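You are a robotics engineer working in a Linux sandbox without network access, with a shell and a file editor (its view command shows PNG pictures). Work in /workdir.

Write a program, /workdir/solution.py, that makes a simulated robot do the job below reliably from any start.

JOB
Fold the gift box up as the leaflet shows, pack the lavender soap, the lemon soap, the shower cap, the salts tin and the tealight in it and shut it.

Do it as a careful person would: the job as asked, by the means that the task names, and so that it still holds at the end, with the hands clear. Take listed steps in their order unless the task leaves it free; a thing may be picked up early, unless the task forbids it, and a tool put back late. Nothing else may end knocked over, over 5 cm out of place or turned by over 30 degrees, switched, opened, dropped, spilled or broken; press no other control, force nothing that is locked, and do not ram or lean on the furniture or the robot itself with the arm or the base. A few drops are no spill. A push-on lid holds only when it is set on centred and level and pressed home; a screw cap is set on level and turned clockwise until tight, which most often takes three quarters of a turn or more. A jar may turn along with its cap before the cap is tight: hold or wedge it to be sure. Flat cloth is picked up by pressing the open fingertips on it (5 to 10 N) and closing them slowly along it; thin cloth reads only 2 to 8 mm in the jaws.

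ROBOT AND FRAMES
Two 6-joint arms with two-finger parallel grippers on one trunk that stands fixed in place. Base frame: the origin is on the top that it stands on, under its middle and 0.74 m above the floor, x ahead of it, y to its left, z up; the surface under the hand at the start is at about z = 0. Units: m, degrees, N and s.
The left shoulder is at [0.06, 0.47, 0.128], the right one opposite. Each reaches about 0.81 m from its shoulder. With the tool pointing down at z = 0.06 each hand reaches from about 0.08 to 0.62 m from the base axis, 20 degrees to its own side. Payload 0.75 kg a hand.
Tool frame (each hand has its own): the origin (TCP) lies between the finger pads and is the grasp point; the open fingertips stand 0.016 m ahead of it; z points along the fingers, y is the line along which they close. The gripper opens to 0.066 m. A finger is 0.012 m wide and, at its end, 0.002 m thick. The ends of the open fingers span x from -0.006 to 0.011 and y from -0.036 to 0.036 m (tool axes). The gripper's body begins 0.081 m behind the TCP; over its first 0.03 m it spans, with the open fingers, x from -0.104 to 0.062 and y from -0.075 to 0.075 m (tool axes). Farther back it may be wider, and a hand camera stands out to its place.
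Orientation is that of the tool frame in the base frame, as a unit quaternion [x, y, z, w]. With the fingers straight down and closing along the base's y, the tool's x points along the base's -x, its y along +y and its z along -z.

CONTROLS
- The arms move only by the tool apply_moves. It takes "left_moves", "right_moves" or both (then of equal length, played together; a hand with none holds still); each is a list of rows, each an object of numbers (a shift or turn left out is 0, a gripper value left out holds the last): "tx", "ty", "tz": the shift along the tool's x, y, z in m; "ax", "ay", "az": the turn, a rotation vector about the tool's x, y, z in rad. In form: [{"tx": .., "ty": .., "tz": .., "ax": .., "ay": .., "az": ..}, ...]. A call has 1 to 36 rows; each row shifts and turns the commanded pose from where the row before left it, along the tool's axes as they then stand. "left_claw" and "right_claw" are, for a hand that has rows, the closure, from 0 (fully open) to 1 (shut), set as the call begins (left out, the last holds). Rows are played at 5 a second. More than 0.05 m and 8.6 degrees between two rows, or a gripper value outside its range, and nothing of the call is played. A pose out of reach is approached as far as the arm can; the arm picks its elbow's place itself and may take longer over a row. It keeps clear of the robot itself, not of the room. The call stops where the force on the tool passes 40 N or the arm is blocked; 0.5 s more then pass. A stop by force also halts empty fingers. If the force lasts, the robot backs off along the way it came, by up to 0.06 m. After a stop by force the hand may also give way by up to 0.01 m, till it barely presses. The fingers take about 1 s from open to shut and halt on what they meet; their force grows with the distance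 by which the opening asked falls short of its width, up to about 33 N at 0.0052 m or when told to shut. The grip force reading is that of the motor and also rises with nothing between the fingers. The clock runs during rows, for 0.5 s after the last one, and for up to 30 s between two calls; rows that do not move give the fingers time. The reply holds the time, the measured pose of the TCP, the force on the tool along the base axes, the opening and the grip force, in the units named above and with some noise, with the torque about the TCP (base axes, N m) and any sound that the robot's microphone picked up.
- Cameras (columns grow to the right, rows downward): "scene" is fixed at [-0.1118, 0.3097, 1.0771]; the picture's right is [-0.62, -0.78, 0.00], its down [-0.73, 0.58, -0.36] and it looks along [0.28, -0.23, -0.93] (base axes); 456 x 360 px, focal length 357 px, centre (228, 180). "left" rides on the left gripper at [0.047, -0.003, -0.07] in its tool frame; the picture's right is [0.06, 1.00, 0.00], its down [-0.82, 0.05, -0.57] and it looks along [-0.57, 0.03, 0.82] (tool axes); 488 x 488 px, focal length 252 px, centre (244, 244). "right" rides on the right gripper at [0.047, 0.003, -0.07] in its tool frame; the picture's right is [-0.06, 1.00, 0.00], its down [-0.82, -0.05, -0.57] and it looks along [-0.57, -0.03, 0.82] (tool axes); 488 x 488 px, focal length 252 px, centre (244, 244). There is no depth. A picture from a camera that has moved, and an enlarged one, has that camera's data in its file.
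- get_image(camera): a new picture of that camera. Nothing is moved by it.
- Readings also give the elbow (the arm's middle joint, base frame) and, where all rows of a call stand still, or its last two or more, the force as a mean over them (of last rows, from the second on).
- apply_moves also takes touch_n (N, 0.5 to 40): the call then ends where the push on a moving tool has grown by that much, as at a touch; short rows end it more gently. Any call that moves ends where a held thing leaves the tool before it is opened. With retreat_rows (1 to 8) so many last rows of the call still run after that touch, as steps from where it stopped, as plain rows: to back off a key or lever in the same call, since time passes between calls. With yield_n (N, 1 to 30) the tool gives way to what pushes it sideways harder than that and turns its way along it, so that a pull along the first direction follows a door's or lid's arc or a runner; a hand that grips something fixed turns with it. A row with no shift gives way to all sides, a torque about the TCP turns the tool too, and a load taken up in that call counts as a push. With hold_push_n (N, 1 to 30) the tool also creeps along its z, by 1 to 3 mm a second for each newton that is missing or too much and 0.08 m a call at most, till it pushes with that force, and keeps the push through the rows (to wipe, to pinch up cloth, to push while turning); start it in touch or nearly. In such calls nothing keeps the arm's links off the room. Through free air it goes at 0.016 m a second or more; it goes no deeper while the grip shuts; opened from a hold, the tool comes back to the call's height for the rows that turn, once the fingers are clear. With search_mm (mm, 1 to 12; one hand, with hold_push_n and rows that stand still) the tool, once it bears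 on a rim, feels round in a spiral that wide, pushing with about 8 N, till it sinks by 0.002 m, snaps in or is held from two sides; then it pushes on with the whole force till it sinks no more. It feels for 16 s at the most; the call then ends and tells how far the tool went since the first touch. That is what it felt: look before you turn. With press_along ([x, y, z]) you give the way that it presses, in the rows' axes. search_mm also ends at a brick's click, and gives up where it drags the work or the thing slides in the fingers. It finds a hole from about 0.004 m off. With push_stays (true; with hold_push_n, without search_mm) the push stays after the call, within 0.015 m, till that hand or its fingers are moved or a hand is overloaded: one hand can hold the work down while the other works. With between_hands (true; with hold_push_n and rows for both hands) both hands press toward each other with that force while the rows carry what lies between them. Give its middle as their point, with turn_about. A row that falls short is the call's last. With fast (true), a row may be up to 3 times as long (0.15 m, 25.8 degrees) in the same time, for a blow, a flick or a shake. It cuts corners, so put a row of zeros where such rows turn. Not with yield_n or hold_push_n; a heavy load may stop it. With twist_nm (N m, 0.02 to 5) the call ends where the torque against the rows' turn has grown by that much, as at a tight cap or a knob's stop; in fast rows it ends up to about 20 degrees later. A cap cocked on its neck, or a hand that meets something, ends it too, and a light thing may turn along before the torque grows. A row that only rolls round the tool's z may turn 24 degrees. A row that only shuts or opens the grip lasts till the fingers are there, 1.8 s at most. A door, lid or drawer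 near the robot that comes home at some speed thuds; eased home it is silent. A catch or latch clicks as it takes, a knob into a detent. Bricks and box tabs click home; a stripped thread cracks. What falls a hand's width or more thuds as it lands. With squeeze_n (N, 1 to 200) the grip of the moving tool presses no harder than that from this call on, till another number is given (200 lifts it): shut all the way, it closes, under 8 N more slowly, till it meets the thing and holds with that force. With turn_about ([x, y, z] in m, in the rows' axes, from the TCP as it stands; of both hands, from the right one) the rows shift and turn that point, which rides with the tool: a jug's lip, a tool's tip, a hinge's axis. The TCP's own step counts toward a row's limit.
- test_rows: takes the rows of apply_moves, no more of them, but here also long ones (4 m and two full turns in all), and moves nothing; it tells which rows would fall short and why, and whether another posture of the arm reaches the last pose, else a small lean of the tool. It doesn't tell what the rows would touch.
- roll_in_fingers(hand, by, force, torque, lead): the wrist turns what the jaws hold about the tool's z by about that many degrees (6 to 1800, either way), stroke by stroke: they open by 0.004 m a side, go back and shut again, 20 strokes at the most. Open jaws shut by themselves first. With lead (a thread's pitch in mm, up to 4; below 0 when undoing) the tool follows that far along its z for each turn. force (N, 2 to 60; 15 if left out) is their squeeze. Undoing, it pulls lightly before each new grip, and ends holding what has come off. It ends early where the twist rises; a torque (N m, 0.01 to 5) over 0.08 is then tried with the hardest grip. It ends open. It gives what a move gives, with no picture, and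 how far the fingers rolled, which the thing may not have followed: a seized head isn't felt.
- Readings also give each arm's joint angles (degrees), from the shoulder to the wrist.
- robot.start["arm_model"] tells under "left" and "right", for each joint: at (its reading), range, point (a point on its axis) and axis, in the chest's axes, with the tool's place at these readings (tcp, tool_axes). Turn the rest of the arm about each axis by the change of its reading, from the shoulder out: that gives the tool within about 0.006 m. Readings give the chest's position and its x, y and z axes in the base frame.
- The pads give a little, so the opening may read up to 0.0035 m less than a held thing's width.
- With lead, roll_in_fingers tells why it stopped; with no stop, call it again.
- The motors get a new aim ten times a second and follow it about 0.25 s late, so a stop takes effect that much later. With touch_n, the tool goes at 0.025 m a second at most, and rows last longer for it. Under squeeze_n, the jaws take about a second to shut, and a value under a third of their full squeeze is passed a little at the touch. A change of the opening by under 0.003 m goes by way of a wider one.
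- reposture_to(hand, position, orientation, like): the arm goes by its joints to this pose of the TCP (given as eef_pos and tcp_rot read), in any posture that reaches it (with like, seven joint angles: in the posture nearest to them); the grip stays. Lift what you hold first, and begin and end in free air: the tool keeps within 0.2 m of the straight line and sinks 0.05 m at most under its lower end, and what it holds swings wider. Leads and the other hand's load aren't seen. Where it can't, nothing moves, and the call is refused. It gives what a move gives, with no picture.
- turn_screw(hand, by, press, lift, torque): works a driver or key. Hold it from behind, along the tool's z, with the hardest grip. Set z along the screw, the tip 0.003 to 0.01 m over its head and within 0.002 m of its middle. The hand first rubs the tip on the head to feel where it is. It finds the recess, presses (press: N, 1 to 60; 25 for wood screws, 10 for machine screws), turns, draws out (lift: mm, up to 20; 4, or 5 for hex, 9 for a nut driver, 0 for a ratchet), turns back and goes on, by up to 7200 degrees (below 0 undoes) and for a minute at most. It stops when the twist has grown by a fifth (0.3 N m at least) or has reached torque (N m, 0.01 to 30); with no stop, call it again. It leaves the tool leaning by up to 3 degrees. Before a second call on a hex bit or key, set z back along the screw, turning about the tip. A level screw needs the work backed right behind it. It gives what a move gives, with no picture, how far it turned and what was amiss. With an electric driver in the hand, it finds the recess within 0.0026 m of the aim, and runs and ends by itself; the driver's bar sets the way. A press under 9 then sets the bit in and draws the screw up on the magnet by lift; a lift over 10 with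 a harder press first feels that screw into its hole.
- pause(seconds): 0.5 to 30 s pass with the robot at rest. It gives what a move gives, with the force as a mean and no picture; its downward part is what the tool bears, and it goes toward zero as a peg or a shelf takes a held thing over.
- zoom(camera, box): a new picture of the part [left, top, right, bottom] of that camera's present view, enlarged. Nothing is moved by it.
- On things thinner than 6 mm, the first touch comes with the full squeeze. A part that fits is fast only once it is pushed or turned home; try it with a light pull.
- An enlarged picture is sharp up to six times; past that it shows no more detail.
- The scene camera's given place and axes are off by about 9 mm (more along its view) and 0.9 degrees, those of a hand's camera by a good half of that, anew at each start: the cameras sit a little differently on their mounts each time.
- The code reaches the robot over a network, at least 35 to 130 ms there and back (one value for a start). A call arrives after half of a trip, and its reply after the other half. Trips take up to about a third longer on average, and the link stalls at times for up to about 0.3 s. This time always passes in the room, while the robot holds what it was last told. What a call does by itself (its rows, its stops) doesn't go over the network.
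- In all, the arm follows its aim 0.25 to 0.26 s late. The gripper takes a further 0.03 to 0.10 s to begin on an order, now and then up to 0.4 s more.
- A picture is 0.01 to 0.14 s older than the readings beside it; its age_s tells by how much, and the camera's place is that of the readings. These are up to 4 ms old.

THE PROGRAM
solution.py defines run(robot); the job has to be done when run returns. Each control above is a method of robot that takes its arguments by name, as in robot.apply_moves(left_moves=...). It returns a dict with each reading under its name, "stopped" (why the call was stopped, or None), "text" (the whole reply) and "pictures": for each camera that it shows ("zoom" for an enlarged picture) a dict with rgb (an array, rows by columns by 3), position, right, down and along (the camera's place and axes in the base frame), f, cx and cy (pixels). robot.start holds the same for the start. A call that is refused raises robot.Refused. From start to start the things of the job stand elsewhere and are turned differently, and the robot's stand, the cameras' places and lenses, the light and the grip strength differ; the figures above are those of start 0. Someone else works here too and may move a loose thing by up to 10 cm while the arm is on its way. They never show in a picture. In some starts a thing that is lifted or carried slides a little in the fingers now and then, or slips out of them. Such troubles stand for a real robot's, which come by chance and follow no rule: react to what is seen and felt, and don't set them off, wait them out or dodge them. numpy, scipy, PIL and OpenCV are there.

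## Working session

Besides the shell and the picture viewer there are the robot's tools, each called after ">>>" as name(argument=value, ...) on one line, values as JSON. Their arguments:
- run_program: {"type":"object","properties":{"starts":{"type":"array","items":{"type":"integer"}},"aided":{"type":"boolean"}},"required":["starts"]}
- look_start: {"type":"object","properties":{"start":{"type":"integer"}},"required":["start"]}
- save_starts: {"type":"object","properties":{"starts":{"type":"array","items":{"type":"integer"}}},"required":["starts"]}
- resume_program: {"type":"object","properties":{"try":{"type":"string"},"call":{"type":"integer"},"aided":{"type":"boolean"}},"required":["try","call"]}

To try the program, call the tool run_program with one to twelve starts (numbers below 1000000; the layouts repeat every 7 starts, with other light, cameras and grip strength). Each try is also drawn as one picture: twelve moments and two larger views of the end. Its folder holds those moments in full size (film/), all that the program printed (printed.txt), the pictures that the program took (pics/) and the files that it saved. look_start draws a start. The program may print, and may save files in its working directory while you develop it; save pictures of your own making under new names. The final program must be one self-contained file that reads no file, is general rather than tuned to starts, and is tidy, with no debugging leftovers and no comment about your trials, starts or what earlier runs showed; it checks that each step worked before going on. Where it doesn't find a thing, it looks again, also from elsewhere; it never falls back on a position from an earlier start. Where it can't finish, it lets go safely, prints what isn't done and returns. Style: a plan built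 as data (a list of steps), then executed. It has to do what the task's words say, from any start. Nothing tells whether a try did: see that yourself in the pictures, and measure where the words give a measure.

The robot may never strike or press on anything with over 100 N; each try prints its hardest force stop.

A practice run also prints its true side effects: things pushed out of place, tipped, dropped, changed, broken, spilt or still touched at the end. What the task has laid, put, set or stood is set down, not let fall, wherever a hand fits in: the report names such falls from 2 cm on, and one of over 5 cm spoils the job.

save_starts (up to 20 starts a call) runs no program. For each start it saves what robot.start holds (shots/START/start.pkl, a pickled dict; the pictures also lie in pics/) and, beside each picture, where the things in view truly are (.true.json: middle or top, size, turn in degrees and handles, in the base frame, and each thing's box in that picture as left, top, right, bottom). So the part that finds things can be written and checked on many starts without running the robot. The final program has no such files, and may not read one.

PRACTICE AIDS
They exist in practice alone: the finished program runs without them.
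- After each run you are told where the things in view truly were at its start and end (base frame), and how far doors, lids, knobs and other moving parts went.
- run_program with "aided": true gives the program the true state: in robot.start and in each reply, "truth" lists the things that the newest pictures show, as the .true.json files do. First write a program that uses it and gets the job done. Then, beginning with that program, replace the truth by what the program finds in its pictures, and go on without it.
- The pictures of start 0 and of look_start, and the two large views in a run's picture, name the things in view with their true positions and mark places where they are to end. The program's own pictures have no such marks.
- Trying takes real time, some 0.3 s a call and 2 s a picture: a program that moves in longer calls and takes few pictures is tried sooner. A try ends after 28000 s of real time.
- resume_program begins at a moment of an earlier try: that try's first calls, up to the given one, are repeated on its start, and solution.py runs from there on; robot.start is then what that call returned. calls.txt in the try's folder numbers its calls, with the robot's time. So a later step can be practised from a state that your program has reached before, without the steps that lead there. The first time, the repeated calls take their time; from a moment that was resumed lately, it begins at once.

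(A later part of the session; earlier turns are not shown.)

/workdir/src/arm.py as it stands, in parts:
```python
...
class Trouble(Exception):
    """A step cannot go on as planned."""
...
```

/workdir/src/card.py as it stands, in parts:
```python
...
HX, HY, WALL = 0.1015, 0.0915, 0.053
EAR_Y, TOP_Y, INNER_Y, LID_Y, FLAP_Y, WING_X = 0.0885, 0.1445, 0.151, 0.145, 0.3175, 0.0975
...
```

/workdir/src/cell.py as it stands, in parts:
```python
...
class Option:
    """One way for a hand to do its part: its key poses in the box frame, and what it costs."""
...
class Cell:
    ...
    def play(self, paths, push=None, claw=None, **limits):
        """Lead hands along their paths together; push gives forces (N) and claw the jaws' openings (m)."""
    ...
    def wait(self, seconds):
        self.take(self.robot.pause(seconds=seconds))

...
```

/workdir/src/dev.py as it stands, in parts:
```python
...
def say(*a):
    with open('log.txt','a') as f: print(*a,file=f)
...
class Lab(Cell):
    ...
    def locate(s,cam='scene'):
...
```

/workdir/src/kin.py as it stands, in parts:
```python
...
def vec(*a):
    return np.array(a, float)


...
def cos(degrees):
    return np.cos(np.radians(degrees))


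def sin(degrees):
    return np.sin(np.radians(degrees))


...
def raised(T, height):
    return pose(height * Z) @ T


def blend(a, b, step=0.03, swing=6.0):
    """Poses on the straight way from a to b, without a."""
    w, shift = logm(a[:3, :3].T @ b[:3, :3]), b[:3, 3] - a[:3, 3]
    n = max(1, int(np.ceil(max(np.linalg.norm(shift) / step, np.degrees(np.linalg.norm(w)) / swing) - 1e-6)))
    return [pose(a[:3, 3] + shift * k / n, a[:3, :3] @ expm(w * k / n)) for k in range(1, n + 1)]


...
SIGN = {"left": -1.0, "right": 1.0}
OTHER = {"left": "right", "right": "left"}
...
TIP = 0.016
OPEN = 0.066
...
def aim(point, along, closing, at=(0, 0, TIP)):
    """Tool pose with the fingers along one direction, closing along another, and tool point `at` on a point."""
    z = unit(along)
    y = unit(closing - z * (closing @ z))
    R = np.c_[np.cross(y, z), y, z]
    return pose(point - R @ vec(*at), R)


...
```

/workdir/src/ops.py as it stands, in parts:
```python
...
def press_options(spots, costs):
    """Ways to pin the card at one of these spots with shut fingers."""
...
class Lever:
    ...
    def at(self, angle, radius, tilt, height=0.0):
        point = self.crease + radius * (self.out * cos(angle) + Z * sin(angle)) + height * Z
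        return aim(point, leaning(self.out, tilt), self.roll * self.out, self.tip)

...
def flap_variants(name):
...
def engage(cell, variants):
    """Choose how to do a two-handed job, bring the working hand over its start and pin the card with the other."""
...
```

```bash
cd /workdir; cat src/kin.py src/body.py src/card.py
```

```text
import itertools

import cv2
import numpy as np
from scipy.spatial.distance import cdist
from scipy.spatial.transform import Rotation

# ---------------------------------------------------------------- poses (4 x 4, may be stacked)
X, Y, Z = np.eye(3)


def vec(*a):
    return np.array(a, float)


def unit(v):
    return np.asarray(v, float) / np.linalg.norm(v)


def cos(degrees):
    return np.cos(np.radians(degrees))


def sin(degrees):
    return np.sin(np.radians(degrees))


def angle_of(y, x):
    return np.degrees(np.arctan2(y, x))


def turn(axis, degrees):
    """Rotation about the x, y or z axis (0, 1, 2)."""
    i, j = (axis + 1) % 3, (axis + 2) % 3
    R = np.zeros(np.shape(degrees) + (3, 3))
    R[..., axis, axis] = 1
    R[..., i, i] = R[..., j, j] = cos(degrees)
    R[..., j, i] = sin(degrees)
    R[..., i, j] = -R[..., j, i]
    return R


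def expm(w):
    return cv2.Rodrigues(np.asarray(w, float))[0]


def logm(R):
    return Rotation.from_matrix(R).as_rotvec()


def pose(p=(0, 0, 0), R=np.eye(3)):
    T = np.zeros(np.broadcast_shapes(np.shape(p)[:-1], np.shape(R)[:-2]) + (4, 4))
    T[..., :3, :3], T[..., :3, 3], T[..., 3, 3] = R, p, 1
    return T


def flat(x, y, yaw):
    return pose((x, y, 0), turn(2, yaw))


def yaw_of(T):
    return angle_of(T[1, 0], T[0, 0])


def apply(T, points):
    return np.asarray(points) @ T[:3, :3].T + T[:3, 3]


def raised(T, height):
    return pose(height * Z) @ T


def blend(a, b, step=0.03, swing=6.0):
    """Poses on the straight way from a to b, without a."""
    w, shift = logm(a[:3, :3].T @ b[:3, :3]), b[:3, 3] - a[:3, 3]
    n = max(1, int(np.ceil(max(np.linalg.norm(shift) / step, np.degrees(np.linalg.norm(w)) / swing) - 1e-6)))
    return [pose(a[:3, 3] + shift * k / n, a[:3, :3] @ expm(w * k / n)) for k in range(1, n + 1)]


# ---------------------------------------------------------------- kinematics
SIGN = {"left": -1.0, "right": 1.0}
OTHER = {"left": "right", "right": "left"}
SHOULDER = {hand: vec(0.06, -0.47 * s, 0.128) for hand, s in SIGN.items()}
LOW, HIGH = vec(-150, -90, 20, -110, 12, -172), vec(150, 68, 172, 110, 123, 172)
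TIP = 0.016
OPEN = 0.066


def chain(hand, q):
    """Joint points, joint axes and tool pose for six joint angles."""
    s, q = SIGN[hand], np.moveaxis(q, -1, 0)
    R2 = turn(2, s * q[0]) @ turn(1, q[1])
    R3 = R2 @ turn(1, q[2])
    R5 = R3 @ turn(2, s * q[3]) @ turn(1, q[4])
    elbow = SHOULDER[hand] + R2 @ vec(0.06, 0, 0.3)
    wrist = elbow + 0.3 * R3[..., 2]
    shoulder = SHOULDER[hand] + 0 * elbow
    points = np.stack([shoulder, shoulder, elbow, wrist, wrist, wrist], -2)
    axes = np.stack([s * Z + 0 * elbow, R2[..., 1], R2[..., 1], s * R3[..., 2], R5[..., 1], s * R5[..., 2]], -2)
    return points, axes, pose(wrist + 0.2 * R5[..., 2], R5 @ turn(2, s * q[5]))


def fk(hand, q):
    return chain(hand, q)[2]


def ik(hand, T):
    """Joint angles (elbow up) for a tool pose; a pose out of reach gives a stretched elbow."""
    s, R = SIGN[hand], T[..., :3, :3]
    w = T[..., :3, 3] - 0.2 * R[..., 2] - SHOULDER[hand]
    upper, bend = np.hypot(0.06, 0.3), angle_of(0.06, 0.3)
    r, d = np.hypot(w[..., 0], w[..., 1]), np.linalg.norm(w, axis=-1)

    def corner(a, b, c):
        return np.degrees(np.arccos(np.clip((a * a + b * b - c * c) / (2 * a * b), -1, 1)))
    q1 = s * angle_of(w[..., 1], w[..., 0])
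    q2 = angle_of(r, w[..., 2]) - corner(upper, d, 0.3) - bend
    q3 = 180 - corner(upper, 0.3, d) + bend
    M = np.swapaxes(turn(2, s * q1) @ turn(1, q2 + q3), -1, -2) @ R
    return np.stack([q1, q2, q3, s * angle_of(M[..., 1, 2], M[..., 0, 2]),
                     np.degrees(np.arccos(np.clip(M[..., 2, 2], -1, 1))),
                     s * angle_of(M[..., 2, 1], -M[..., 2, 0])], -1)


def aim(point, along, closing, at=(0, 0, TIP)):
    """Tool pose with the fingers along one direction, closing along another, and tool point `at` on a point."""
    z = unit(along)
    y = unit(closing - z * (closing @ z))
    R = np.c_[np.cross(y, z), y, z]
    return pose(point - R @ vec(*at), R)


def leaning(toward, degrees, aside=X, aside_degrees=0):
    """Direction of fingers that point down while the wrist leans toward a side."""
    return unit(-Z - toward * np.tan(np.radians(degrees)) - aside * np.tan(np.radians(aside_degrees)))


# ---------------------------------------------------------------- clearance
FINGER = np.array([(0.002, 0.003, 0.010, 0.007), (0.002, 0.006, -0.008, 0.011),
                   (0, 0.011, -0.03, 0.016), (0, 0.017, -0.06, 0.023)])
PALM = np.array([(0, 0.045, -0.112, 0.034), (0, -0.045, -0.112, 0.034), (0, 0, -0.118, 0.04),
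                 (-0.072, 0, -0.11, 0.035), (0.047, 0, -0.078, 0.02), (0, 0, -0.16, 0.042), (0, 0, -0.2, 0.045)])
FINGERS, HAND = 2 * len(FINGER), 2 * len(FINGER) + len(PALM)
MAST = [((0, 0), 0.055, 0.06), ((0, 0), 0.03, 1.3)]


def balls(hand, q, width):
    """Balls (x, y, z, radius) that cover an arm: fingers first, then palm, forearm and upper arm."""
    points, _, T = chain(hand, q)
    finger = FINGER + (0, width / 2, 0, 0)
    local = np.r_[finger, finger * (1, -1, 1, 1), PALM]
    shoulder, elbow, wrist = (points[..., None, k, :] for k in (1, 2, 3))
    centres = np.concatenate([T[..., None, :3, 3] + local[:, :3] @ np.swapaxes(T[..., :3, :3], -1, -2),
                              wrist + np.linspace(0.2, 1, 5)[:, None] * (elbow - wrist),
                              elbow + np.linspace(0.25, 0.75, 3)[:, None] * (shoulder - elbow)], -2)
    radii = np.r_[local[:, 3], [0.042] * 5, [0.05] * 3]
    return np.concatenate([centres, radii[:, None] + 0 * centres[..., :1]], -1)


def gap(a, b):
    """For each set of balls in a, the least distance to the balls b."""
    if not len(b):
        return np.ones(a.shape[:-2])
    apart = (cdist(a.reshape(-1, 4)[:, :3], b[:, :3]) - b[:, 3]).min(1)
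    return (apart.reshape(a.shape[:-1]) - a[..., 3]).min(-1)


def post_gap(a, xy, radius, top):
    """For each set of balls, the least distance to an upright cylinder."""
    out, up = np.hypot(a[..., 0] - xy[0], a[..., 1] - xy[1]) - radius, a[..., 2] - top
    return (np.where((out > 0) & (up > 0), np.hypot(out, up), np.maximum(out, up)) - a[..., 3]).min(-1)


def own_gap(hand, q, a):
    """Room left to the joint limits (a degree counts as 2 mm), the mast, the arm's base and the table."""
    base = SHOULDER[hand][:2]
    gaps = [0.002 * np.minimum(q - LOW, HIGH - q).min(-1),
            (a[..., FINGERS:, 2] - a[..., FINGERS:, 3]).min(-1) - 0.005,
            post_gap(a[..., :HAND, :], base, 0.12, 0.08), post_gap(a[..., :HAND, :], base, 0.08, 0.18)]
    return np.min(gaps + [post_gap(a, *post) for post in MAST], 0)


# ---------------------------------------------------------------- the blank
# Box frame: origin under the middle of the floor panel, +y toward the lid, z up.
CARD = 0.003
HX, HY, WALL = 0.1015, 0.0915, 0.053
EAR_Y, TOP_Y, INNER_Y, LID_Y, FLAP_Y, WING_X = 0.0885, 0.1445, 0.151, 0.145, 0.3175, 0.0975


def make_panels():
    """name: (parent, point on the crease, crease axis, outline); folding up turns about the axis."""
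    def both(half):
        return [(x, y) for x, y in half] + [(-x, y) for x, y in half[::-1]]
    panels = {
        "floor": (None, None, None, both([(HX, -HY), (HX, HY)])),
        "front": ("floor", (0, -HY), (-1, 0), both([(0.1028, -TOP_Y), (0.1028, -HY)])),
        "top": ("front", (0, -TOP_Y), (-1, 0), both([(0.0988, -INNER_Y), (0.0988, -TOP_Y)])),
        "inner": ("top", (0, -INNER_Y), (-1, 0), both([(0.039, -0.2025), (0.040, -0.2055), (0.072, -0.2055),
                                                       (0.073, -0.2025), (0.097, -0.2025), (0.0988, -INNER_Y)])),
        "back": ("floor", (0, HY), (1, 0), both([(HX, HY), (HX, LID_Y)])),
        "lid": ("back", (0, LID_Y), (1, 0), both([(WING_X, LID_Y), (WING_X, FLAP_Y)])),
        "flap": ("lid", (0, FLAP_Y), (1, 0), both([(0.0917, FLAP_Y), (0.0802, 0.3615)])),
    }
    for s, tag in ((1, "+"), (-1, "-")):
        def put(points, t=1):
            return [(s * x, t * y) for x, y in points][::s * t]
        panels["side" + tag] = ("floor", (s * HX, 0), (0, -s),
                                put([(HX, -EAR_Y), (0.1544, -EAR_Y), (0.1544, EAR_Y), (HX, EAR_Y)]))
        ear = [(0.1043, EAR_Y), (0.1524, EAR_Y), (0.1524, 0.1283), (0.1428, 0.1483), (0.1043, 0.1483)]
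        panels["front ear" + tag] = ("side" + tag, (0, -EAR_Y), (-1, 0), put(ear, -1))
        panels["back ear" + tag] = ("side" + tag, (0, EAR_Y), (1, 0), put(ear))
        panels["wing" + tag] = ("lid", (s * WING_X, 0), (0, -s),
                                put([(WING_X, 0.1515), (0.110, 0.1555), (0.1215, 0.166), (0.132, 0.181),
                                     (0.1419, 0.200), (0.1419, 0.2925), (WING_X, 0.309)]))
    return panels


PANELS = make_panels()
NAMES = list(PANELS)
SLOTS = [[(a, -0.0878), (a, -0.0832), (b, -0.0832), (b, -0.0878)] for a, b in ((0.038, 0.0745), (-0.0745, -0.038))]


def frames(angles):
    """For each panel the pose that takes its flat coordinates into the box frame."""
    out = {"floor": np.eye(4)}
    for name, (parent, point, axis, _) in PANELS.items():
        if parent:
            R, pivot = expm(np.radians(angles.get(name, 0.0)) * vec(*axis, 0)), vec(*point, CARD / 2)
            out[name] = out[parent] @ pose(pivot - R @ pivot, R)
    return out


def inside(outline, xy, margin=0.0):
    """Which points lie in the convex hull of an outline, at least margin from its rim."""
    hull = cv2.convexHull(np.float32(outline))[:, 0].astype(float)
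    edge = np.roll(hull, -1, 0) - hull
    normal = np.c_[edge[:, 1], -edge[:, 0]] / np.linalg.norm(edge, axis=1)[:, None]
    return (xy @ normal.T - (hull * normal).sum(1) < -margin).all(1)


def make_samples(gap=0.005):
    """Points along the panels' edges: panel, place, outward normal, and whether it is a crease."""
    found = []
    rims = [(n, PANELS[n][3]) for n in NAMES] + [("floor", s) for s in SLOTS]
    for name, outline in rims:
        pts = np.array(outline)
        others = [n for n in NAMES if PANELS[n][0] == name or PANELS[name][0] == n]
        for a, b in zip(pts, np.roll(pts, -1, 0)):
            length = np.linalg.norm(b - a)
            n = int(round(length / gap))
            normal = vec(b[1] - a[1], a[0] - b[0]) / length
            for k in range(n if length > 0.004 else 0):
                p = a + (b - a) * (k + 0.5) / n
                meets = [o for o in others if inside(PANELS[o][3], (p + 0.0005 * normal)[None])[0]]
                if not meets or meets[0] != PANELS[name][0]:
                    found.append((NAMES.index(name), *p, *normal, NAMES.index(meets[0]) if meets else -1))
    found = np.array(found)
    return found[:, 0].astype(int), found[:, 1:3], found[:, 3:5], found[:, 5].astype(int)


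S_PANEL, S_XY, S_OUT, S_CREASE = make_samples()


def make_cover(name, gap=0.02):
    """Points that cover a panel."""
    grid = np.mgrid[-0.16:0.16:gap, -0.21:0.37:gap].reshape(2, -1).T
    xy = np.r_[S_XY[S_PANEL == NAMES.index(name)][::3], grid[inside(PANELS[name][3], grid)], PANELS[name][3]]
    return np.c_[xy, np.full(len(xy), CARD / 2)]


COVER = {name: make_cover(name) for name in NAMES}


def card_balls(box, angles):
    places = frames(angles)
    points = np.concatenate([apply(box @ places[name], COVER[name]) for name in NAMES])
    return np.c_[points, np.full(len(points), 0.003)]
```

```bash
cd /workdir; cat src/arm.py src/cell.py
```

```text
# ---------------------------------------------------------------- the arms
STIFFNESS = vec(2.5, 3.0, 4.0, 0.8, 1.5, 0.5)  # N m per degree
ROW = ("tx", "ty", "tz", "ax", "ay", "az")


class Trouble(Exception):
    """A step cannot go on as planned."""


class Arm:
    """One arm: turns true tool poses into rows, allowing for joint offsets, sag and friction."""

    def __init__(self, hand, reading):
        self.hand = hand
        self.offset, self.bias, self.push = np.zeros(6), np.zeros(6), np.zeros(3)
        self.read(reading)
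        self.command, self.aim, self.goal = self.raw, self.pose, self.q

    def read(self, r):
        self.raw = pose(r[self.hand + "_eef_pos"], Rotation.from_quat(r[self.hand + "_tcp_rot"]).as_matrix())
        coarse, fine = np.delete(vec(*r[self.hand + "_joint angles"]), 2), ik(self.hand, self.raw)
        self.q = fine if np.abs(fine - coarse).max() < 1.5 else coarse
        self.force, self.width = vec(*r[self.hand + "_force"]), r[self.hand + "_grip_width"]

    @property
    def pose(self):
        return fk(self.hand, self.q + self.offset)

    @property
    def balls(self):
        return balls(self.hand, self.q + self.offset, self.width)

    def lag(self, q, way):
        """Where the joints come to rest relative to their command when they arrive moving that way."""
        points, axes, T = chain(self.hand, q)
        masses = ((0.8, 0.2 * points[1] + 0.8 * points[2]), (0.8, (points[2] + points[3]) / 2),
                  (0.9, points[3] + T[:3, :3] @ vec(-0.02, 0, 0.09)))
        load = sum(axes[1] @ np.cross(c - points[1], -9.8 * m * Z) for m, c in masses)
        friction = vec(0.17, 0.6 + 0.08 * load, 0.55, 0.15, 0.3, 0.22)
        return self.bias + vec(0, 0.2 * load - 0.5, 0, 0, 0, 0) - way * friction

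    def rows(self, path, push):
        """For each pose of the path, and two more to settle, the rows that lead there; push is a force to exert."""
        q, commands, way = self.q, [], np.zeros(6)
        for k, T in enumerate(path):
            new = ik(self.hand, T) - self.offset
            way = np.clip((new - q) / 0.12, -1, 1) if np.abs(new - q).max() > 1e-6 else way
            q = new
            points, axes, _ = chain(self.hand, q)
            force = push if k else (push + self.push) / 2
            give = np.cross(axes, T[:3, 3] - points) @ force / STIFFNESS
            commands.append(fk(self.hand, q + give - self.lag(q, way)))
        give = np.cross(axes, T[:3, 3] - points) @ push / STIFFNESS
        commands += [fk(self.hand, q + give - self.lag(q, share * way)) for share in (1, 0.4)]
        self.aim, self.push, self.goal = path[-1], push, q
        groups = []
        for command in commands:
            groups.append([])
            for T in blend(self.command, command, 0.048, 8.3):
                step = np.linalg.inv(self.command) @ T
                groups[-1].append(dict(zip(ROW, map(float, np.r_[step[:3, 3], logm(step[:3, :3])]))))
                self.command = T
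        return groups

    def learn(self):
        """After a move through free air: take in how far the arm fell short."""
        miss = self.q - self.goal
        if np.abs(miss).max() > 2.5:
            self.command = fk(self.hand, self.q - self.lag(self.q, 0))
        else:
            self.bias += 0.5 * np.clip(miss, -1, 1)

    def halt(self):
        self.command, self.aim, self.push = self.raw, self.pose, np.zeros(3)


# ---------------------------------------------------------------- moving both arms
class Option:
    """One way for a hand to do its part: its key poses in the box frame, and what it costs."""

    def __init__(self, keys, width, cost=0.0, **details):
        self.keys, self.width, self.cost = np.array(keys), width, cost
        self.__dict__.update(details)


class Cell:
    """The robot and what it believes about the table."""

    def __init__(self, robot):
        self.robot = robot
        self.arms = {hand: Arm(hand, robot.start) for hand in SIGN}
        self.box, self.angles, self.items = np.eye(4), {}, {}
        self.fixed = np.zeros((0, 4))
        self.chance = np.random.default_rng(0)

    def take(self, reply):
        self.reply = reply
        for arm in self.arms.values():
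            arm.read(reply)

    def play(self, paths, push=None, claw=None, **limits):
        """Lead hands along their paths together; push gives forces (N) and claw the jaws' openings (m)."""
        length = max(len(path) for path in paths.values())
        groups = {hand: self.arms[hand].rows(list(path) + [path[-1]] * (length - len(path)),
                                             (push or {}).get(hand, np.zeros(3))) for hand, path in paths.items()}
        rows = {hand: [] for hand in paths}
        for step in zip(*groups.values()):
            for hand, group in zip(groups, step):
                rows[hand] += group + [{}] * (max(map(len, step)) - len(group))
        claws = {hand + "_claw": float(np.clip(1 - width / OPEN, 0, 1)) for hand, width in (claw or {}).items()}
        for k in range(0, max(map(len, rows.values())), 36):
            moves = {hand + "_moves": rows[hand][k:k + 36] for hand in rows}
            self.take(self.robot.apply_moves(**moves, **claws, **limits))
            if self.reply["stopped"]:
                for arm in self.arms.values():
                    arm.halt()
                raise Trouble(self.reply["stopped"])

    def go(self, hand, goal, step=0.03, push=np.zeros(3), claw=None, **limits):
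        self.play({hand: blend(self.arms[hand].aim, goal, step)}, {hand: push},
                  None if claw is None else {hand: claw}, **limits)

    def wait(self, seconds):
        self.take(self.robot.pause(seconds=seconds))

    def loose(self, without=()):
        """Balls that cover the items on the table and all else that stands there."""
        return np.concatenate([self.fixed] + [item.balls for name, item in self.items.items()
                                              if name not in without and not item.packed])

    def travel(self, hand, goal, claw=None, **limits):
        """Go to a pose through free air: straight up, across by the joints, and straight down."""
        arm = self.arms[hand]
        width = max(arm.width, claw or 0)
        things = np.r_[self.loose(), card_balls(self.box, self.angles)]
        other = self.arms[OTHER[hand]].balls

        def room(q, skip=0):
            a = balls(hand, q, width)
            return np.min([own_gap(hand, q, a), gap(a, other) - 0.005, gap(a[:, skip:], things) - 0.005,
                           (a[:, skip:, 2] - a[:, skip:, 3]).min(1) - 0.005], 0)

        def ladder(T):
            """Joint angles on the way straight up from a pose, as far as that way is clear."""
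            q = ik(hand, np.array([raised(T, h) for h in np.arange(0, 0.3, 0.02)]))
            clear = room(q, FINGERS)
            return q[:np.argmax(np.r_[clear, -1] < min(clear[0], 0) - 0.004)]

        def across(a, b):
            n = max(len(blend(fk(hand, a), fk(hand, b), 0.042, 7.2)), int(np.abs(b - a).max() / 7.2) + 1)
            return a + (b - a) * np.arange(1, n + 1)[:, None] / n

        up, down = ladder(arm.aim), ladder(goal)
        least = min(0, room(up[:1], FINGERS)[0], room(down[:1], FINGERS)[0]) - 0.003
        ends = [(i, j) for i, j in itertools.product(np.flatnonzero(room(up) > least),
                                                     np.flatnonzero(room(down) > least))]
        ends.sort(key=lambda e: e[0] + e[1] + 0.5 * abs(e[0] - e[1]))
        tries = [(end, 0) for end in ends[:40:2] + ends[40::9]]
        tries += [(ends[self.chance.integers(len(ends))], 6 + k / 12) for k in range(400 if ends else 0)]
        for (i, j), spread in tries:
            via = (up[i] + down[j]) / 2 + spread * self.chance.normal(size=6) * (1, 1, 1, 0.5, 1, 1)
            via[1] -= spread / 2
            middle = np.r_[across(up[i], via), across(via, down[j])] if spread else across(up[i], down[j])
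            stops = np.r_[up[i:i + 1], middle]
            if room(np.r_[middle, (stops[1:] + stops[:-1]) / 2]).min() > least:
                way = np.r_[up[i:0:-2][::-1], middle, down[:j][::2][::-1]]
                self.play({hand: list(fk(hand, way[:-1])) + [goal]}, None,
                          None if claw is None else {hand: claw}, **limits)
                arm.learn()
                return
        raise Trouble("no free way for the %s hand" % hand)

    def rank(self, hand, options, box, standing, things):
        """The options that a hand can carry out with the box at this pose, best first, each with its balls."""
        keys = np.array([o.keys for o in options])
        q = ik(hand, box @ np.concatenate([keys, raised(keys[:, :1], 0.04)], 1))
        good = np.flatnonzero(((q > LOW) & (q < HIGH)).all((1, 2))
                              & (np.abs(np.diff(q[:, :-1], axis=1)).max((1, 2), initial=0) < 120))
        if not len(good):
            return []
        q, options = q[good], [options[k] for k in good]
        a = balls(hand, q, options[0].width)
        room = np.min([own_gap(hand, q, a), gap(a[..., :HAND + 2, :], things) - 0.004,
                       gap(a[..., FINGERS:HAND, :], standing) - 0.004], 0).min(1)
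        cost = (np.array([o.cost for o in options]) + 100 * np.maximum(0.015 - room, 0)
                + np.abs(q[:, 0] - self.arms[hand].q).max(1) / 200)
        return [(cost[k], options[k], a[k]) for k in np.argsort(cost) if room[k] > 0]

    def pair(self, variants, box, things):
        """The best (cost, hand, its option, the other hand's option) among variants of a two-handed job."""
        best, standing = None, card_balls(box, self.angles)
        standing = standing[standing[:, 2] > 0.01]
        for hand, works, holds in variants:
            worked = self.rank(hand, works, box, standing, things)[:8]
            held = self.rank(OTHER[hand], holds, box, standing, things)[:40] if worked else []
            for cost, work, a in worked if held else []:
                apart = gap(np.array([h[2] for h in held]), a.reshape(-1, 4)).min(1)
                for (more, hold, _), room in zip(held, apart):
                    total = cost + more + 60 * max(0.03 - room, 0)
                    if room > 0.008 and (best is None or total < best[0]):
                        best = total, hand, work, hold
        return best
```

```bash
cd /workdir; cat src/ops.py src/dev.py tmp/e.py; cat mk.sh show.sh
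```

```text
# ---------------------------------------------------------------- folding
def press_options(spots, costs):
    """Ways to pin the card at one of these spots with shut fingers."""
    options = []
    for spot, cost in zip(spots, costs):
        for heading, tilt in [(0, 0)] + list(itertools.product(range(0, 360, 45), (18, 34))):
            toward = turn(2, heading) @ X
            for roll in (0, 90, 180, 270):
                T = aim(vec(*spot, CARD), leaning(toward, tilt), turn(2, heading + roll) @ X)
                corners = apply(T, [(x, y, TIP) for x in (-0.006, 0.009) for y in (-0.002, 0.002)])
                options.append(Option([raised(T, CARD - corners[:, 2].min())], 0, cost + tilt / 60))
    return options


def press(cell, hand, option, force=14):
    T = cell.box @ option.keys[0]
    cell.travel(hand, raised(T, 0.015), claw=0)
    cell.go(hand, T, step=0.008, push=-force * Z)


def release(cell, hand):
    cell.go(hand, raised(cell.arms[hand].aim, 0.03))


class Lever:
    """Poses of an open hand whose outer finger works on a flap that lies beyond a crease."""

    def __init__(self, crease, out, length, roll):
        self.crease, self.out, self.length, self.roll = vec(*crease, 0), out, length, roll
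        self.tip = vec(0.002, roll * OPEN / 2, TIP)

    def at(self, angle, radius, tilt, height=0.0):
        point = self.crease + radius * (self.out * cos(angle) + Z * sin(angle)) + height * Z
        return aim(point, leaning(self.out, tilt), self.roll * self.out, self.tip)

    def place(self, cell, hand):
        """Where the fingertip is, as its radius and angle about the crease."""
        v = apply(np.linalg.inv(cell.box) @ cell.arms[hand].pose, self.tip) - self.crease
        return np.hypot(v @ self.out, v[2]), angle_of(v[2], v @ self.out)


def flap_variants(name):
    s = -1 if name.endswith("-") else 1
    if name.startswith("side"):
        out, length, top = s * X, 0.053, 140
        places = [((s * HX, y), [(-s * x, y + d) for x in (0.07, 0.03) for d in (0, 0.02) if y + d < 0.075])
                  for y in (0.06, 0.03, 0.0, -0.04)]
    elif name.startswith("wing"):
        out, length, top = s * X, 0.0444, 170
        places = [((s * WING_X, y), [(-s * x, y - d) for x in (0.065, 0.03) for d in (0, 0.02)]) for y in (0.22, 0.25)]
    elif name == "flap":
        out, length, top = Y, 0.044, 170
        places = [((x, FLAP_Y), [(x, 0.17), (x, 0.19)]) for x in (0.0, -0.03, 0.03)]
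    else:
        out, length, top = -Y, 0.0515, 60
        places = [((x, -INNER_Y), [(x, 0.0), (x, 0.03), (x, 0.06)]) for x in (0.0, -0.022, 0.022)]
    variants = []
    for crease, spots in places:
        works = []
        for roll in (1, -1):
            lever = Lever(crease, out, length, roll)
            keys = [lever.at(0, length + 0.012, 10), lever.at(0, length + 0.008, 30), lever.at(45, length, 30),
                    lever.at(min(top, 90), 0.038, 28), lever.at(top, 0.038, 25)]
            works.append(Option(keys, OPEN, lever=lever))
        holds = press_options(spots, np.arange(len(spots)) * 0.1)
        variants += [(hand, works, holds) for hand in SIGN]
    return variants


def rest_pose(hand):
    s = SIGN[hand]
    return fk(hand, vec(35, 0, 95, 0, 85, 0))


def engage(cell, variants):
    """Choose how to do a two-handed job, bring the working hand over its start and pin the card with the other."""
    best = cell.pair(variants, cell.box, cell.loose())
    if best is None:
        raise Trouble("no way to reach")
    _, hand, work, hold = best
    holder = OTHER[hand]
    say('engage',hand,round(best[0],2),work.keys[0][:3,3],hold.keys[0][:3,3],hold.keys[0][:3,2])
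    start = cell.box @ raised(work.keys[0], 0.02)
    for arm in cell.arms.values():
        if arm.push.any():
            release(cell, arm.hand)
    order = [(hand, start, work.width), (holder, cell.box @ raised(hold.keys[0], 0.015), 0)]
    for first, second in (order, order[::-1]):
        if gap(balls(first[0], ik(first[0], first[1]), first[2]), cell.arms[second[0]].balls) > 0.02:
            break
    else:
        cell.travel(second[0], rest_pose(second[0]))
    cell.travel(*first)
    cell.travel(*second)
    cell.go(holder, cell.box @ hold.keys[0], step=0.008, push=-14 * Z)
    return hand, work


def shove(cell, target):
    """Slide the flat blank under one fingertip; it keeps its heading."""
    shift = pose(target[:3, 3] - cell.box[:3, 3])
    back = np.linalg.inv(cell.box) @ shift @ cell.box
    options = press_options([(0, 0), (0.04, 0), (-0.04, 0), (0, 0.04), (0, -0.04)], [0, 0.2, 0.2, 0.2, 0.2])
    for o in options:
        o.keys = np.array([o.keys[0], back @ o.keys[0]])
    ranked = [(cost, k, hand, o) for hand in SIGN
              for k, (cost, o, _) in enumerate(cell.rank(hand, options, cell.box, [], cell.loose()))]
    _, _, hand, option = min(ranked)
    press(cell, hand, option, 6)
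    cell.go(hand, cell.box @ option.keys[1], step=0.012, push=-6 * Z + 3 * unit(shift[:3, 3]))
    cell.box = shift @ cell.box
    release(cell, hand)


import pickle, time
np.set_printoptions(precision=4,suppress=True,linewidth=160)
def say(*a):
    with open('log.txt','a') as f: print(*a,file=f)
class Counter:
    def __init__(s,robot,n=0): s.r=robot; s.n=n; s.start=robot.start; s.Refused=robot.Refused
    def __getattr__(s,k):
        def f(**kw):
            out=getattr(s.r,k)(**kw); s.n+=1; return out
        return f
class Thing:
    packed=False
    def __init__(s,c): s.balls=np.array([[*c[:2],.01,.04]])
class Lab(Cell):
    def __init__(s,robot,state=None):
        Cell.__init__(s,Counter(robot))
        s.arms['left'].offset=vec(0.33,-0.48,0.42,0.29,-1.07,2.6); s.arms['right'].offset=vec(-0.45,0.23,-0.41,0.45,0.57,1.77)
        for a in s.arms.values(): a.aim=a.pose
        s.fixed=np.array([[.03,.16,.018,.034]]+[[-.06-.75*h,y,h,.012] for h in np.arange(0,.26,.02) for y in np.arange(-.3,.13,.02)])
        for t in robot.start.get('truth',[]):
            if not t['name'].startswith(('gift','leaf','sock')): s.items[t['name']]=Thing(t['centre'])
        if state:
            d=pickle.load(open('/workdir/runs/%s/st%d.pkl'%state,'rb')); s.robot.n=state[1]
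            for h in SIGN: s.arms[h].__dict__.update(d['arms'][h])
            s.box,s.angles=d['box'],d['angles']; s.items={k:Thing(v) for k,v in d['items'].items()}
    def save(s):
        pickle.dump(dict(arms={h:a.__dict__ for h,a in s.arms.items()},box=s.box,angles=s.angles,items={k:v.balls[0] for k,v in s.items.items()}),open('st%d.pkl'%s.robot.n,'wb'))
    def play(s,paths,*a,**k):
        try: Cell.play(s,paths,*a,**k)
        finally:
            for h in paths:
                A=s.arms[h]; T=A.pose; B=s.box[:3,:3].T
                say(s.robot.n,h[0],'t%.0f'%s.reply['t'],'err',np.round(B@(T-paths[h][-1])[:3,3]*1000,1),'F',np.round(B@A.force),'w',round(A.width*1000,1),s.reply['stopped'] or '',s.reply.get('sound') or '')
            s.save()
    def locate(s,cam='scene'):
        r=s.robot.get_image(camera=cam)
        t={x['name'][9:]:x for x in r['truth'] if x['name'].startswith('gift box')}
        if '' in t:
            ys=[t['']['yaw']]
            for k,o in (('front wall',180),('back wall',0),('right side',-90),('left side',90),('lid',0)):
                if k in t: ys.append((angle_of(t[k]['axis'][1],t[k]['axis'][0])-o+180)%360-180)
            s.box=flat(*t['']['centre'][:2],np.mean([y for y in ys if abs(y-ys[0])<1.2]))
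        seen={}
        for k,x in t.items():
            if 'now' in x:
                k=k.replace('lid ','').replace('wall top','top').replace(' wall','')
                k=k[6:]+'+' if k.startswith('right') else k[5:]+'-' if k.startswith('left') else k
                if abs(x['now']-s.angles.get(k,0))>.35: seen[k]=x['now']
                s.angles[k]=x['now']
        say('  *',s.robot.n,cam,s.box[:2,3],round(yaw_of(s.box),1),t['']['tilt'] if '' in t else None,seen)
        s.save()
def attempt(c,hand,L,tilt,top,rows,dwell,f=10,down=3,tilt2=None):
    H=c.arms[OTHER[hand]]; B=c.box; out=B[:3,:3]@L.out; r=L.length; tilt2=tilt2 or tilt
    say('ATTEMPT tilt',tilt,'top',top,'rows',rows,'dwell',dwell,'f',f)
    c.play({hand:blend(c.arms[hand].aim,B@L.at(0,r+.01,tilt,.004),.01)+[B@L.at(0,r+.009,tilt)]},{hand:-down*Z})
    c.play({hand:blend(c.arms[hand].aim,B@L.at(0,r,tilt),.004),H.hand:[H.aim]},{hand:-f*out-down*Z,H.hand:.5*f*out-14*Z})
    a0=np.round(L.place(c,hand),4); F0=c.arms[hand].force
    c.play({hand:[B@L.at(a,r,tilt+(tilt2-tilt)*a/top) for a in np.linspace(0,top,rows+1)[1:]]+[B@L.at(top,r,tilt2)]*dwell},{hand:-.8*f*out})
    say('  at',a0,F0@out//1,F0[2],np.round(L.place(c,hand),4),c.arms[hand].force@out//1,c.arms[hand].force[2])
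    c.locate(hand)
    c.play({hand:[B@L.at(top,r+.012,tilt2),B@L.at(top/2,r+.012,tilt)],H.hand:[H.aim]},{H.hand:-14*Z})
def run(robot):
    c=Lab(robot,('021_start4',6))
    for name in ('side+','side-','inner','wing-','flap'):
        say('=====',name)
        try: hand,work=engage(c,flap_variants(name))
        except Trouble as e: say(e); continue
        attempt(c,hand,work.lever,4.5,40,4,0)
        attempt(c,hand,work.lever,4.5,40,4,0)
cat src/kin.py src/body.py src/card.py src/arm.py src/cell.py src/ops.py src/dev.py - > solution.py
d=$(ls -dt runs/*/ | head -1); echo $d; cat $d/printed.txt | tail -12; cat $d/log.txt | sed 's,  *, ,g;s,\[ ,[,g' | cut -c1-200 | tail -${3:-60}
[ -n "$1" ] && python3 tmp/mont.py ${1:-3} ${2:-1} $(ls $d/pics/*.png | grep -v /000_)
```

View /workdir/shots/4/pics/000_scene.png

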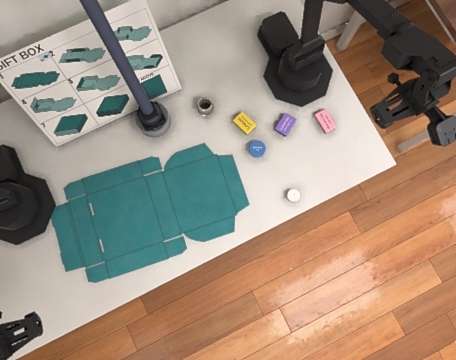

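```bash
cd /workdir; ls shots/4 shots/4/pics pics runs | head -80; cat tmp/map.py | head -50; cat tmp/mont.py; cat tmp/fake.py; cat runs/022_start4/calls.txt | tail -8; ls runs/022_start4
```

```text
pics:

runs:
002_start1
003_start0
004_start4
005_start11
005_start4
006_start11
006_start4
007_start4
008_start4
009_start4
010_start4
011_start4
012_start4
013_start4
014_start4
015_start4
016_start4
017_start4
018_start4
019_start4
020_start4
021_start4
022_start4

shots/4:
pics
start.pkl

shots/4/pics:
000_left.json
000_left.png
000_left.true.json
000_right.json
000_right.png
000_right.true.json
000_scene.json
000_scene.png
000_scene.true.json
import pickle,json,glob,sys
exec(open('src/kin.py').read()); exec(open('src/card.py').read())
sys.path.insert(0,'tmp'); from mont import mont
ims=[]
for L in range(7):
    things={}
    for n in (L,L+7):
        for f in glob.glob(f'shots/{n}/pics/*.true.json'):
            t=json.load(open(f)); t=t if isinstance(t,list) else t['things']
            for x in t: things[x['name']]=x
    s=pickle.load(open(f'shots/{L}/start.pkl','rb')); c=s['pictures']['scene']
    m=-1 if L in(0,2,5) else 1
    S=450
    xs,ys=np.meshgrid(0.6-np.arange(int(.85*S))/S,(0.6-np.arange(int(1.2*S))/S)*m,indexing='ij')
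    P=np.stack([xs,ys,0*xs],-1)-c['position']; w=P@c['along']
    im=cv2.remap(np.ascontiguousarray(c['rgb'][...,::-1]),np.float32(P@c['right']/w*c['f']+c['cx']),np.float32(P@c['down']/w*c['f']+c['cy']),cv2.INTER_LINEAR)
    def px(x,y): return int((0.6-y*m)*S),int((0.6-x)*S)
    for g in np.arange(-.2,.61,.1):
        for h in np.arange(-.6,.61,.1): cv2.circle(im,px(g,h),1,(0,0,255),-1)
    cv2.circle(im,px(0,0),4,(0,255,255),1)
    for y in(.47,-.47): cv2.circle(im,px(.06,y),4,(0,255,255),1)
    print(L,{k[:8]:(v['centre'][0],round(m*v['centre'][1],3),v['yaw']) for k,v in things.items() if not k.startswith('gift box ')})
    ims.append(im)
mont(ims,3,'tmp/a.png',1,list(range(7)))
import sys,cv2,numpy as np
def mont(ims,cols,out,scale=1.0,labels=None):
    h=max(i.shape[0] for i in ims);w=max(i.shape[1] for i in ims)
    rows=(len(ims)+cols-1)//cols
    M=np.zeros((rows*h,cols*w,3),np.uint8)
    for k,i in enumerate(ims):
        i=i.copy()
        if labels: cv2.putText(i,str(labels[k]),(3,14),0,0.5,(0,0,255),1,cv2.LINE_AA)
        M[k//cols*h:k//cols*h+i.shape[0],k%cols*w:k%cols*w+i.shape[1]]=i
    if scale!=1: M=cv2.resize(M,None,fx=scale,fy=scale,interpolation=cv2.INTER_AREA if scale<1 else cv2.INTER_CUBIC)
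    cv2.imwrite(out,M)
if __name__=='__main__':
    fs=sys.argv[3:]
    mont([cv2.imread(f) for f in fs],int(sys.argv[1]),'/workdir/tmp/a.png',float(sys.argv[2]),[f.split('/')[-1][:-4] for f in fs])
# kinematic stand-in for the robot, to catch coding errors before a real run
import pickle,sys,os,time,json,numpy as np
src=open('/workdir/solution.py').read(); G={}; exec(compile(src,'solution.py','exec'),G); globals().update({k:v for k,v in G.items() if not k.startswith('__')})
class Fake:
    class Refused(Exception): pass
    def __init__(s,n):
        s.start=pickle.load(open(f'/workdir/shots/{n}/start.pkl','rb')); s.t=0
        s.start['truth']=json.load(open(f'/workdir/shots/{n}/pics/000_scene.true.json'))['things']
        s.T={h:pose(s.start[h+'_eef_pos'],Rotation.from_quat(s.start[h+'_tcp_rot']).as_matrix()) for h in SIGN}; s.w={h:.066 for h in SIGN}
    def reply(s):
        r=dict(t=s.t,stopped=None,text='',truth=s.start['truth'],pictures=s.start['pictures'])
        for h,T in s.T.items():
            r.update({h+'_eef_pos':T[:3,3],h+'_tcp_rot':Rotation.from_matrix(T[:3,:3]).as_quat(),h+'_joint angles':np.insert(ik(h,T),2,0),h+'_force':[0,0,0],h+'_grip_width':s.w[h]})
        return r
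    def apply_moves(s,**k):
        for h in SIGN:
            rows=k.get(h+'_moves',[]); assert len(rows)<=36
            for r in rows:
                v=[r.get(x,0) for x in ROW]; assert np.linalg.norm(v[:3])<=.05 and np.linalg.norm(v[3:])<=.15
                s.T[h]=s.T[h]@pose(v[:3],expm(v[3:]))
            if rows: n=len(rows)
            if h+'_claw' in k: assert rows; s.w[h]=.066*(1-k[h+'_claw'])
        s.t+=n*.2+.6; return s.reply()
    def pause(s,seconds): s.t+=seconds; return s.reply()
    def get_image(s,camera): r=s.reply(); r["truth"]=[] if s.t else r["truth"]; return r
os.makedirs('/tmp/fake',exist_ok=True); os.chdir('/tmp/fake'); os.system('rm -f log.txt')
t=time.time(); f=Fake(int(sys.argv[1]) if len(sys.argv)>1 else 4); G['run'](f); print('ok sim',round(f.t),'cpu',round(time.time()-t,1))
69 118.7 s apply_moves
70 118.8 s get_image
71 120.3 s apply_moves
72 122.2 s apply_moves
73 123.8 s apply_moves
74 125.6 s apply_moves
75 125.7 s get_image
76 127.2 s apply_moves
calls.txt
film
film.png
log.txt
pics
printed.txt
solution.py
st10.pkl
st11.pkl
st12.pkl
st13.pkl
st14.pkl
st15.pkl
st16.pkl
st17.pkl
st18.pkl
st19.pkl
st20.pkl
st21.pkl
st22.pkl
st23.pkl
st24.pkl
st25.pkl
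st26.pkl
st27.pkl
st28.pkl
st29.pkl
st30.pkl
st31.pkl
st32.pkl
st33.pkl
st34.pkl
st35.pkl
st36.pkl
st37.pkl
st38.pkl
st39.pkl
st40.pkl
st41.pkl
st42.pkl
st43.pkl
st44.pkl
st45.pkl
st46.pkl
st47.pkl
st48.pkl
st49.pkl
st50.pkl
st51.pkl
st52.pkl
st53.pkl
st54.pkl
st55.pkl
st56.pkl
st57.pkl
st58.pkl
st59.pkl
st60.pkl
st61.pkl
st62.pkl
st63.pkl
st64.pkl
st65.pkl
st66.pkl
st67.pkl
st68.pkl
st69.pkl
st7.pkl
st70.pkl
st71.pkl
st72.pkl
st73.pkl
st74.pkl
st75.pkl
st76.pkl
st8.pkl
st9.pkl
```

```bash
cd /workdir; cat > tmp/x1.py <<'EOF'
def lift(c,hand,L,tilt=5,top=40):
    H=c.arms[OTHER[hand]]; B=c.box; out=B[:3,:3]@L.out; r=L.length
    c.play({hand:blend(c.arms[hand].aim,B@L.at(0,r+.01,tilt,.004),.01)+[B@L.at(0,r+.009,tilt)]},{hand:-3*Z})
    c.play({hand:blend(c.arms[hand].aim,B@L.at(0,r,tilt),.004),H.hand:[H.aim]},{hand:-10*out-3*Z,H.hand:5*out-14*Z})
    c.play({hand:[B@L.at(a,r,tilt) for a in np.linspace(0,top,5)[1:]]},{hand:-8*out})
    c.locate(hand)
def backoff(c,hand,L,tilt=5,top=40):
    H=c.arms[OTHER[hand]]; B=c.box; r=L.length
    c.play({hand:[B@L.at(top,r+.012,tilt),B@L.at(top/2,r+.012,tilt)],H.hand:[H.aim]},{H.hand:-14*Z})
def raise_flap(c,name):
    say('=====',name)
    hand,work=engage(c,flap_variants(name)); L=work.lever
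    for k in range(4):
        lift(c,hand,L)
        if c.angles[name]+(c.angles['top'] if name=='inner' else 0)>30: return hand,L
        backoff(c,hand,L)
    raise Trouble('no lift')
def fold(c,name,top,dwell):
    hand,L=raise_flap(c,name); B=c.box; out=B[:3,:3]@L.out; r=L.length; H=c.arms[OTHER[hand]]
    path=[B@L.at(a,np.interp(a,[40,90],[r,r-.012]),np.interp(a,[40,90],[5,10]),.0015) for a in np.linspace(40,top,10)[1:]]
    c.play({hand:path,H.hand:[H.aim]},{hand:2*(out*-sin(top)+Z*cos(top)),H.hand:-14*Z})
    c.locate(hand); c.wait(dwell)
    c.play({hand:[B@L.at(a,r-.012,10,.0015) for a in np.linspace(top,80,5)[1:]]+[B@L.at(75,r+.025,10)]})
    c.locate(hand)
def ear_pose(s,t,e,roll,r=.04,z=.025):
    p=vec(s*(HX-r*sin(e)+OPEN/2),t*(EAR_Y+r*cos(e)),z)
    return aim(p,-Z,roll*s*X,(.002,0,TIP))
def ear_variants(s,t):
    works=[Option([ear_pose(s,t,e,roll) for e in (-35,20,70,125)],OPEN,roll=roll) for roll in (1,-1)]
    spots=[(-s*x,t*y) for x in (.06,.03) for y in (.07,.03,-.02)]
    holds=press_options(spots,np.arange(len(spots))*.1)
    return [(h,works,holds) for h in SIGN]
def ear(c,s,t,dwell=6):
    say('===== ear',s,t)
    hand,w=engage(c,ear_variants(s,t)); B=c.box
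    c.play({hand:[B@ear_pose(s,t,e,w.roll) for e in np.linspace(-35,125,11)]})
    c.locate(hand)
    c.play({hand:[c.arms[hand].aim]*5},None,{hand:0},squeeze_n=8)
    c.locate(hand); c.wait(dwell)
    c.play({hand:[c.arms[hand].aim]*4+blend(c.arms[hand].aim,raised(c.arms[hand].aim,.05))},None,{hand:OPEN})
    c.locate(hand)
EOF
sed -i 's/keys = \[lever.at(0, length + 0.012, 10), lever.at(0, length + 0.008, 30), lever.at(45, length, 30),/keys = [lever.at(0, length + 0.012, 5), lever.at(45, length, 5),/; s/lever.at(min(top, 90), 0.038, 28), lever.at(top, 0.038, 25)\]/lever.at(min(top, 90), 0.038, 10), lever.at(top, 0.038, 10)]/' src/ops.py
cat tmp/x1.py - > tmp/e.py <<'EOF'
def run(robot):
    c=Lab(robot,('021_start4',6))
    fold(c,'side+',140,8); fold(c,'side-',140,8)
    ear(c,1,-1); ear(c,-1,-1)
EOF
sh mk.sh < tmp/e.py
```

```text
(no output)
```

>>> resume_program(try="021_start4", call=6, aided=true)

```text
start 4: the program ran to its end; ended at 133 s after 58 calls; force stops 0; side effects: welcome is still touched; picture: runs/023_start4/film.png
truly, at the start (base frame, m): gift box middle [0.229, -0.203, 0.002], turned -8.0 degrees; lavender soap middle [0.191, 0.353, 0.01], turned 120.0 degrees; gift box inside top [0.229, -0.201, 0.003], turned -8.0 degrees; lemon soap middle [0.132, 0.243, 0.01], turned -162.0 degrees; shower cap middle [0.236, 0.468, 0.009], turned -178.0 degrees; salts tin middle [0.221, 0.24, 0.01], turned 62.0 degrees; tealight middle [0.394, 0.271, 0.009], turned 116.0 degrees; gift box right front ear middle [0.339, -0.337, 0.002], turned to -0.0 degrees (shut 90.0, open 0.0); gift box inner wall middle [0.204, -0.379, 0.002], turned to -0.0 degrees (shut 90.0, open 0.0); gift box wall top middle [0.208, -0.35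, 0.002], turned to -0.0 degrees (shut 90.0, open 0.0); gift box front wall middle [0.212, -0.32, 0.002], turned to -0.0 degrees (shut 90.0, open 0.0); gift box right side middle [0.355, -0.221, 0.002], turned to 0.0 degrees (shut 90.0, open 0.0); gift box left front ear middle [0.085, -0.301, 0.002], turned to -0.0 degrees (shut 90.0, open 0.0); gift box right back ear middle [0.372, -0.105, 0.002], turned to 0.0 degrees (shut 90.0, open 0.0)
truly, at the end (base frame, m): gift box middle [0.259, -0.168, 0.002], turned -10.0 degrees; lavender soap middle [0.191, 0.353, 0.01], turned 120.0 degrees; gift box inside top [0.259, -0.166, 0.003], turned -10.0 degrees; lemon soap middle [0.132, 0.243, 0.01], turned -162.0 degrees; shower cap middle [0.236, 0.468, 0.009], turned -178.0 degrees; salts tin middle [0.221, 0.24, 0.01], turned 62.0 degrees; tealight middle [0.394, 0.271, 0.009], turned 116.0 degrees; gift box right side middle [0.363, -0.186, 0.028], turned to 81.4 degrees (shut 90.0, open 0.0); gift box left front ear middle [0.134, -0.265, 0.028], turned to -0.9 degrees (shut 90.0, open 0.0); gift box right back ear middle [0.384, -0.071, 0.028], turned to -0.9 degrees (shut 90.0, open 0.0); gift box left side middle [0.155, -0.15, 0.028], turned to 81.3 degrees (shut 90.0, open 0.0); gift box back wall middle [0.279, -0.052, 0.002], turned to 0.1 degrees (shut 90.0, open 0.0); gift box front wall middle [0.238, -0.285, 0.002], turned to 0.8 degrees (shut 90.0, open 0.0); gift box right front ear middle [0.343, -0.302, 0.028], turned to -0.9 degrees (shut 90.0, open 0.0); gift box wall top middle [0.233, -0.314, 0.002], turned to 0.4 degrees (shut 90.0, open 0.0); gift box inner wall middle [0.228, -0.343, 0.003], turned to 0.9 degrees (shut 90.0, open 0.0)
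truly, parts that move: gift box right front ear turns from 90 (shut) to 0 (open) degrees: -0 at the start, -7 to -0 on the way, -0.9 at the end; gift box inner wall turns from 90 (shut) to 0 (open) degrees: -0 at the start, -0 to 1.1 on the way, 0.9 at the end; gift box wall top turns from 90 (shut) to 0 (open) degrees: -0 at the start, -0 to 0.4 on the way, 0.4 at the end; gift box front wall turns from 90 (shut) to 0 (open) degrees: -0 at the start, -0 to 0.9 on the way, 0.8 at the end; gift box right side turns from 90 (shut) to 0 (open) degrees: 0 at the start, 0 to 138 on the way, 81.4 at the end; gift box left front ear turns from 90 (shut) to 0 (open) degrees: -0 at the start, -6.4 to -0 on the way, -0.9 at the end; gift box right back ear turns from 90 (shut) to 0 (open) degrees: 0 at the start, -7 to 0.1 on the way, -0.9 at the end; gift box back wall turns from 90 (shut) to 0 (open) degrees: -0 at the start, -0 to 0.2 on the way, 0.1 at the end
```

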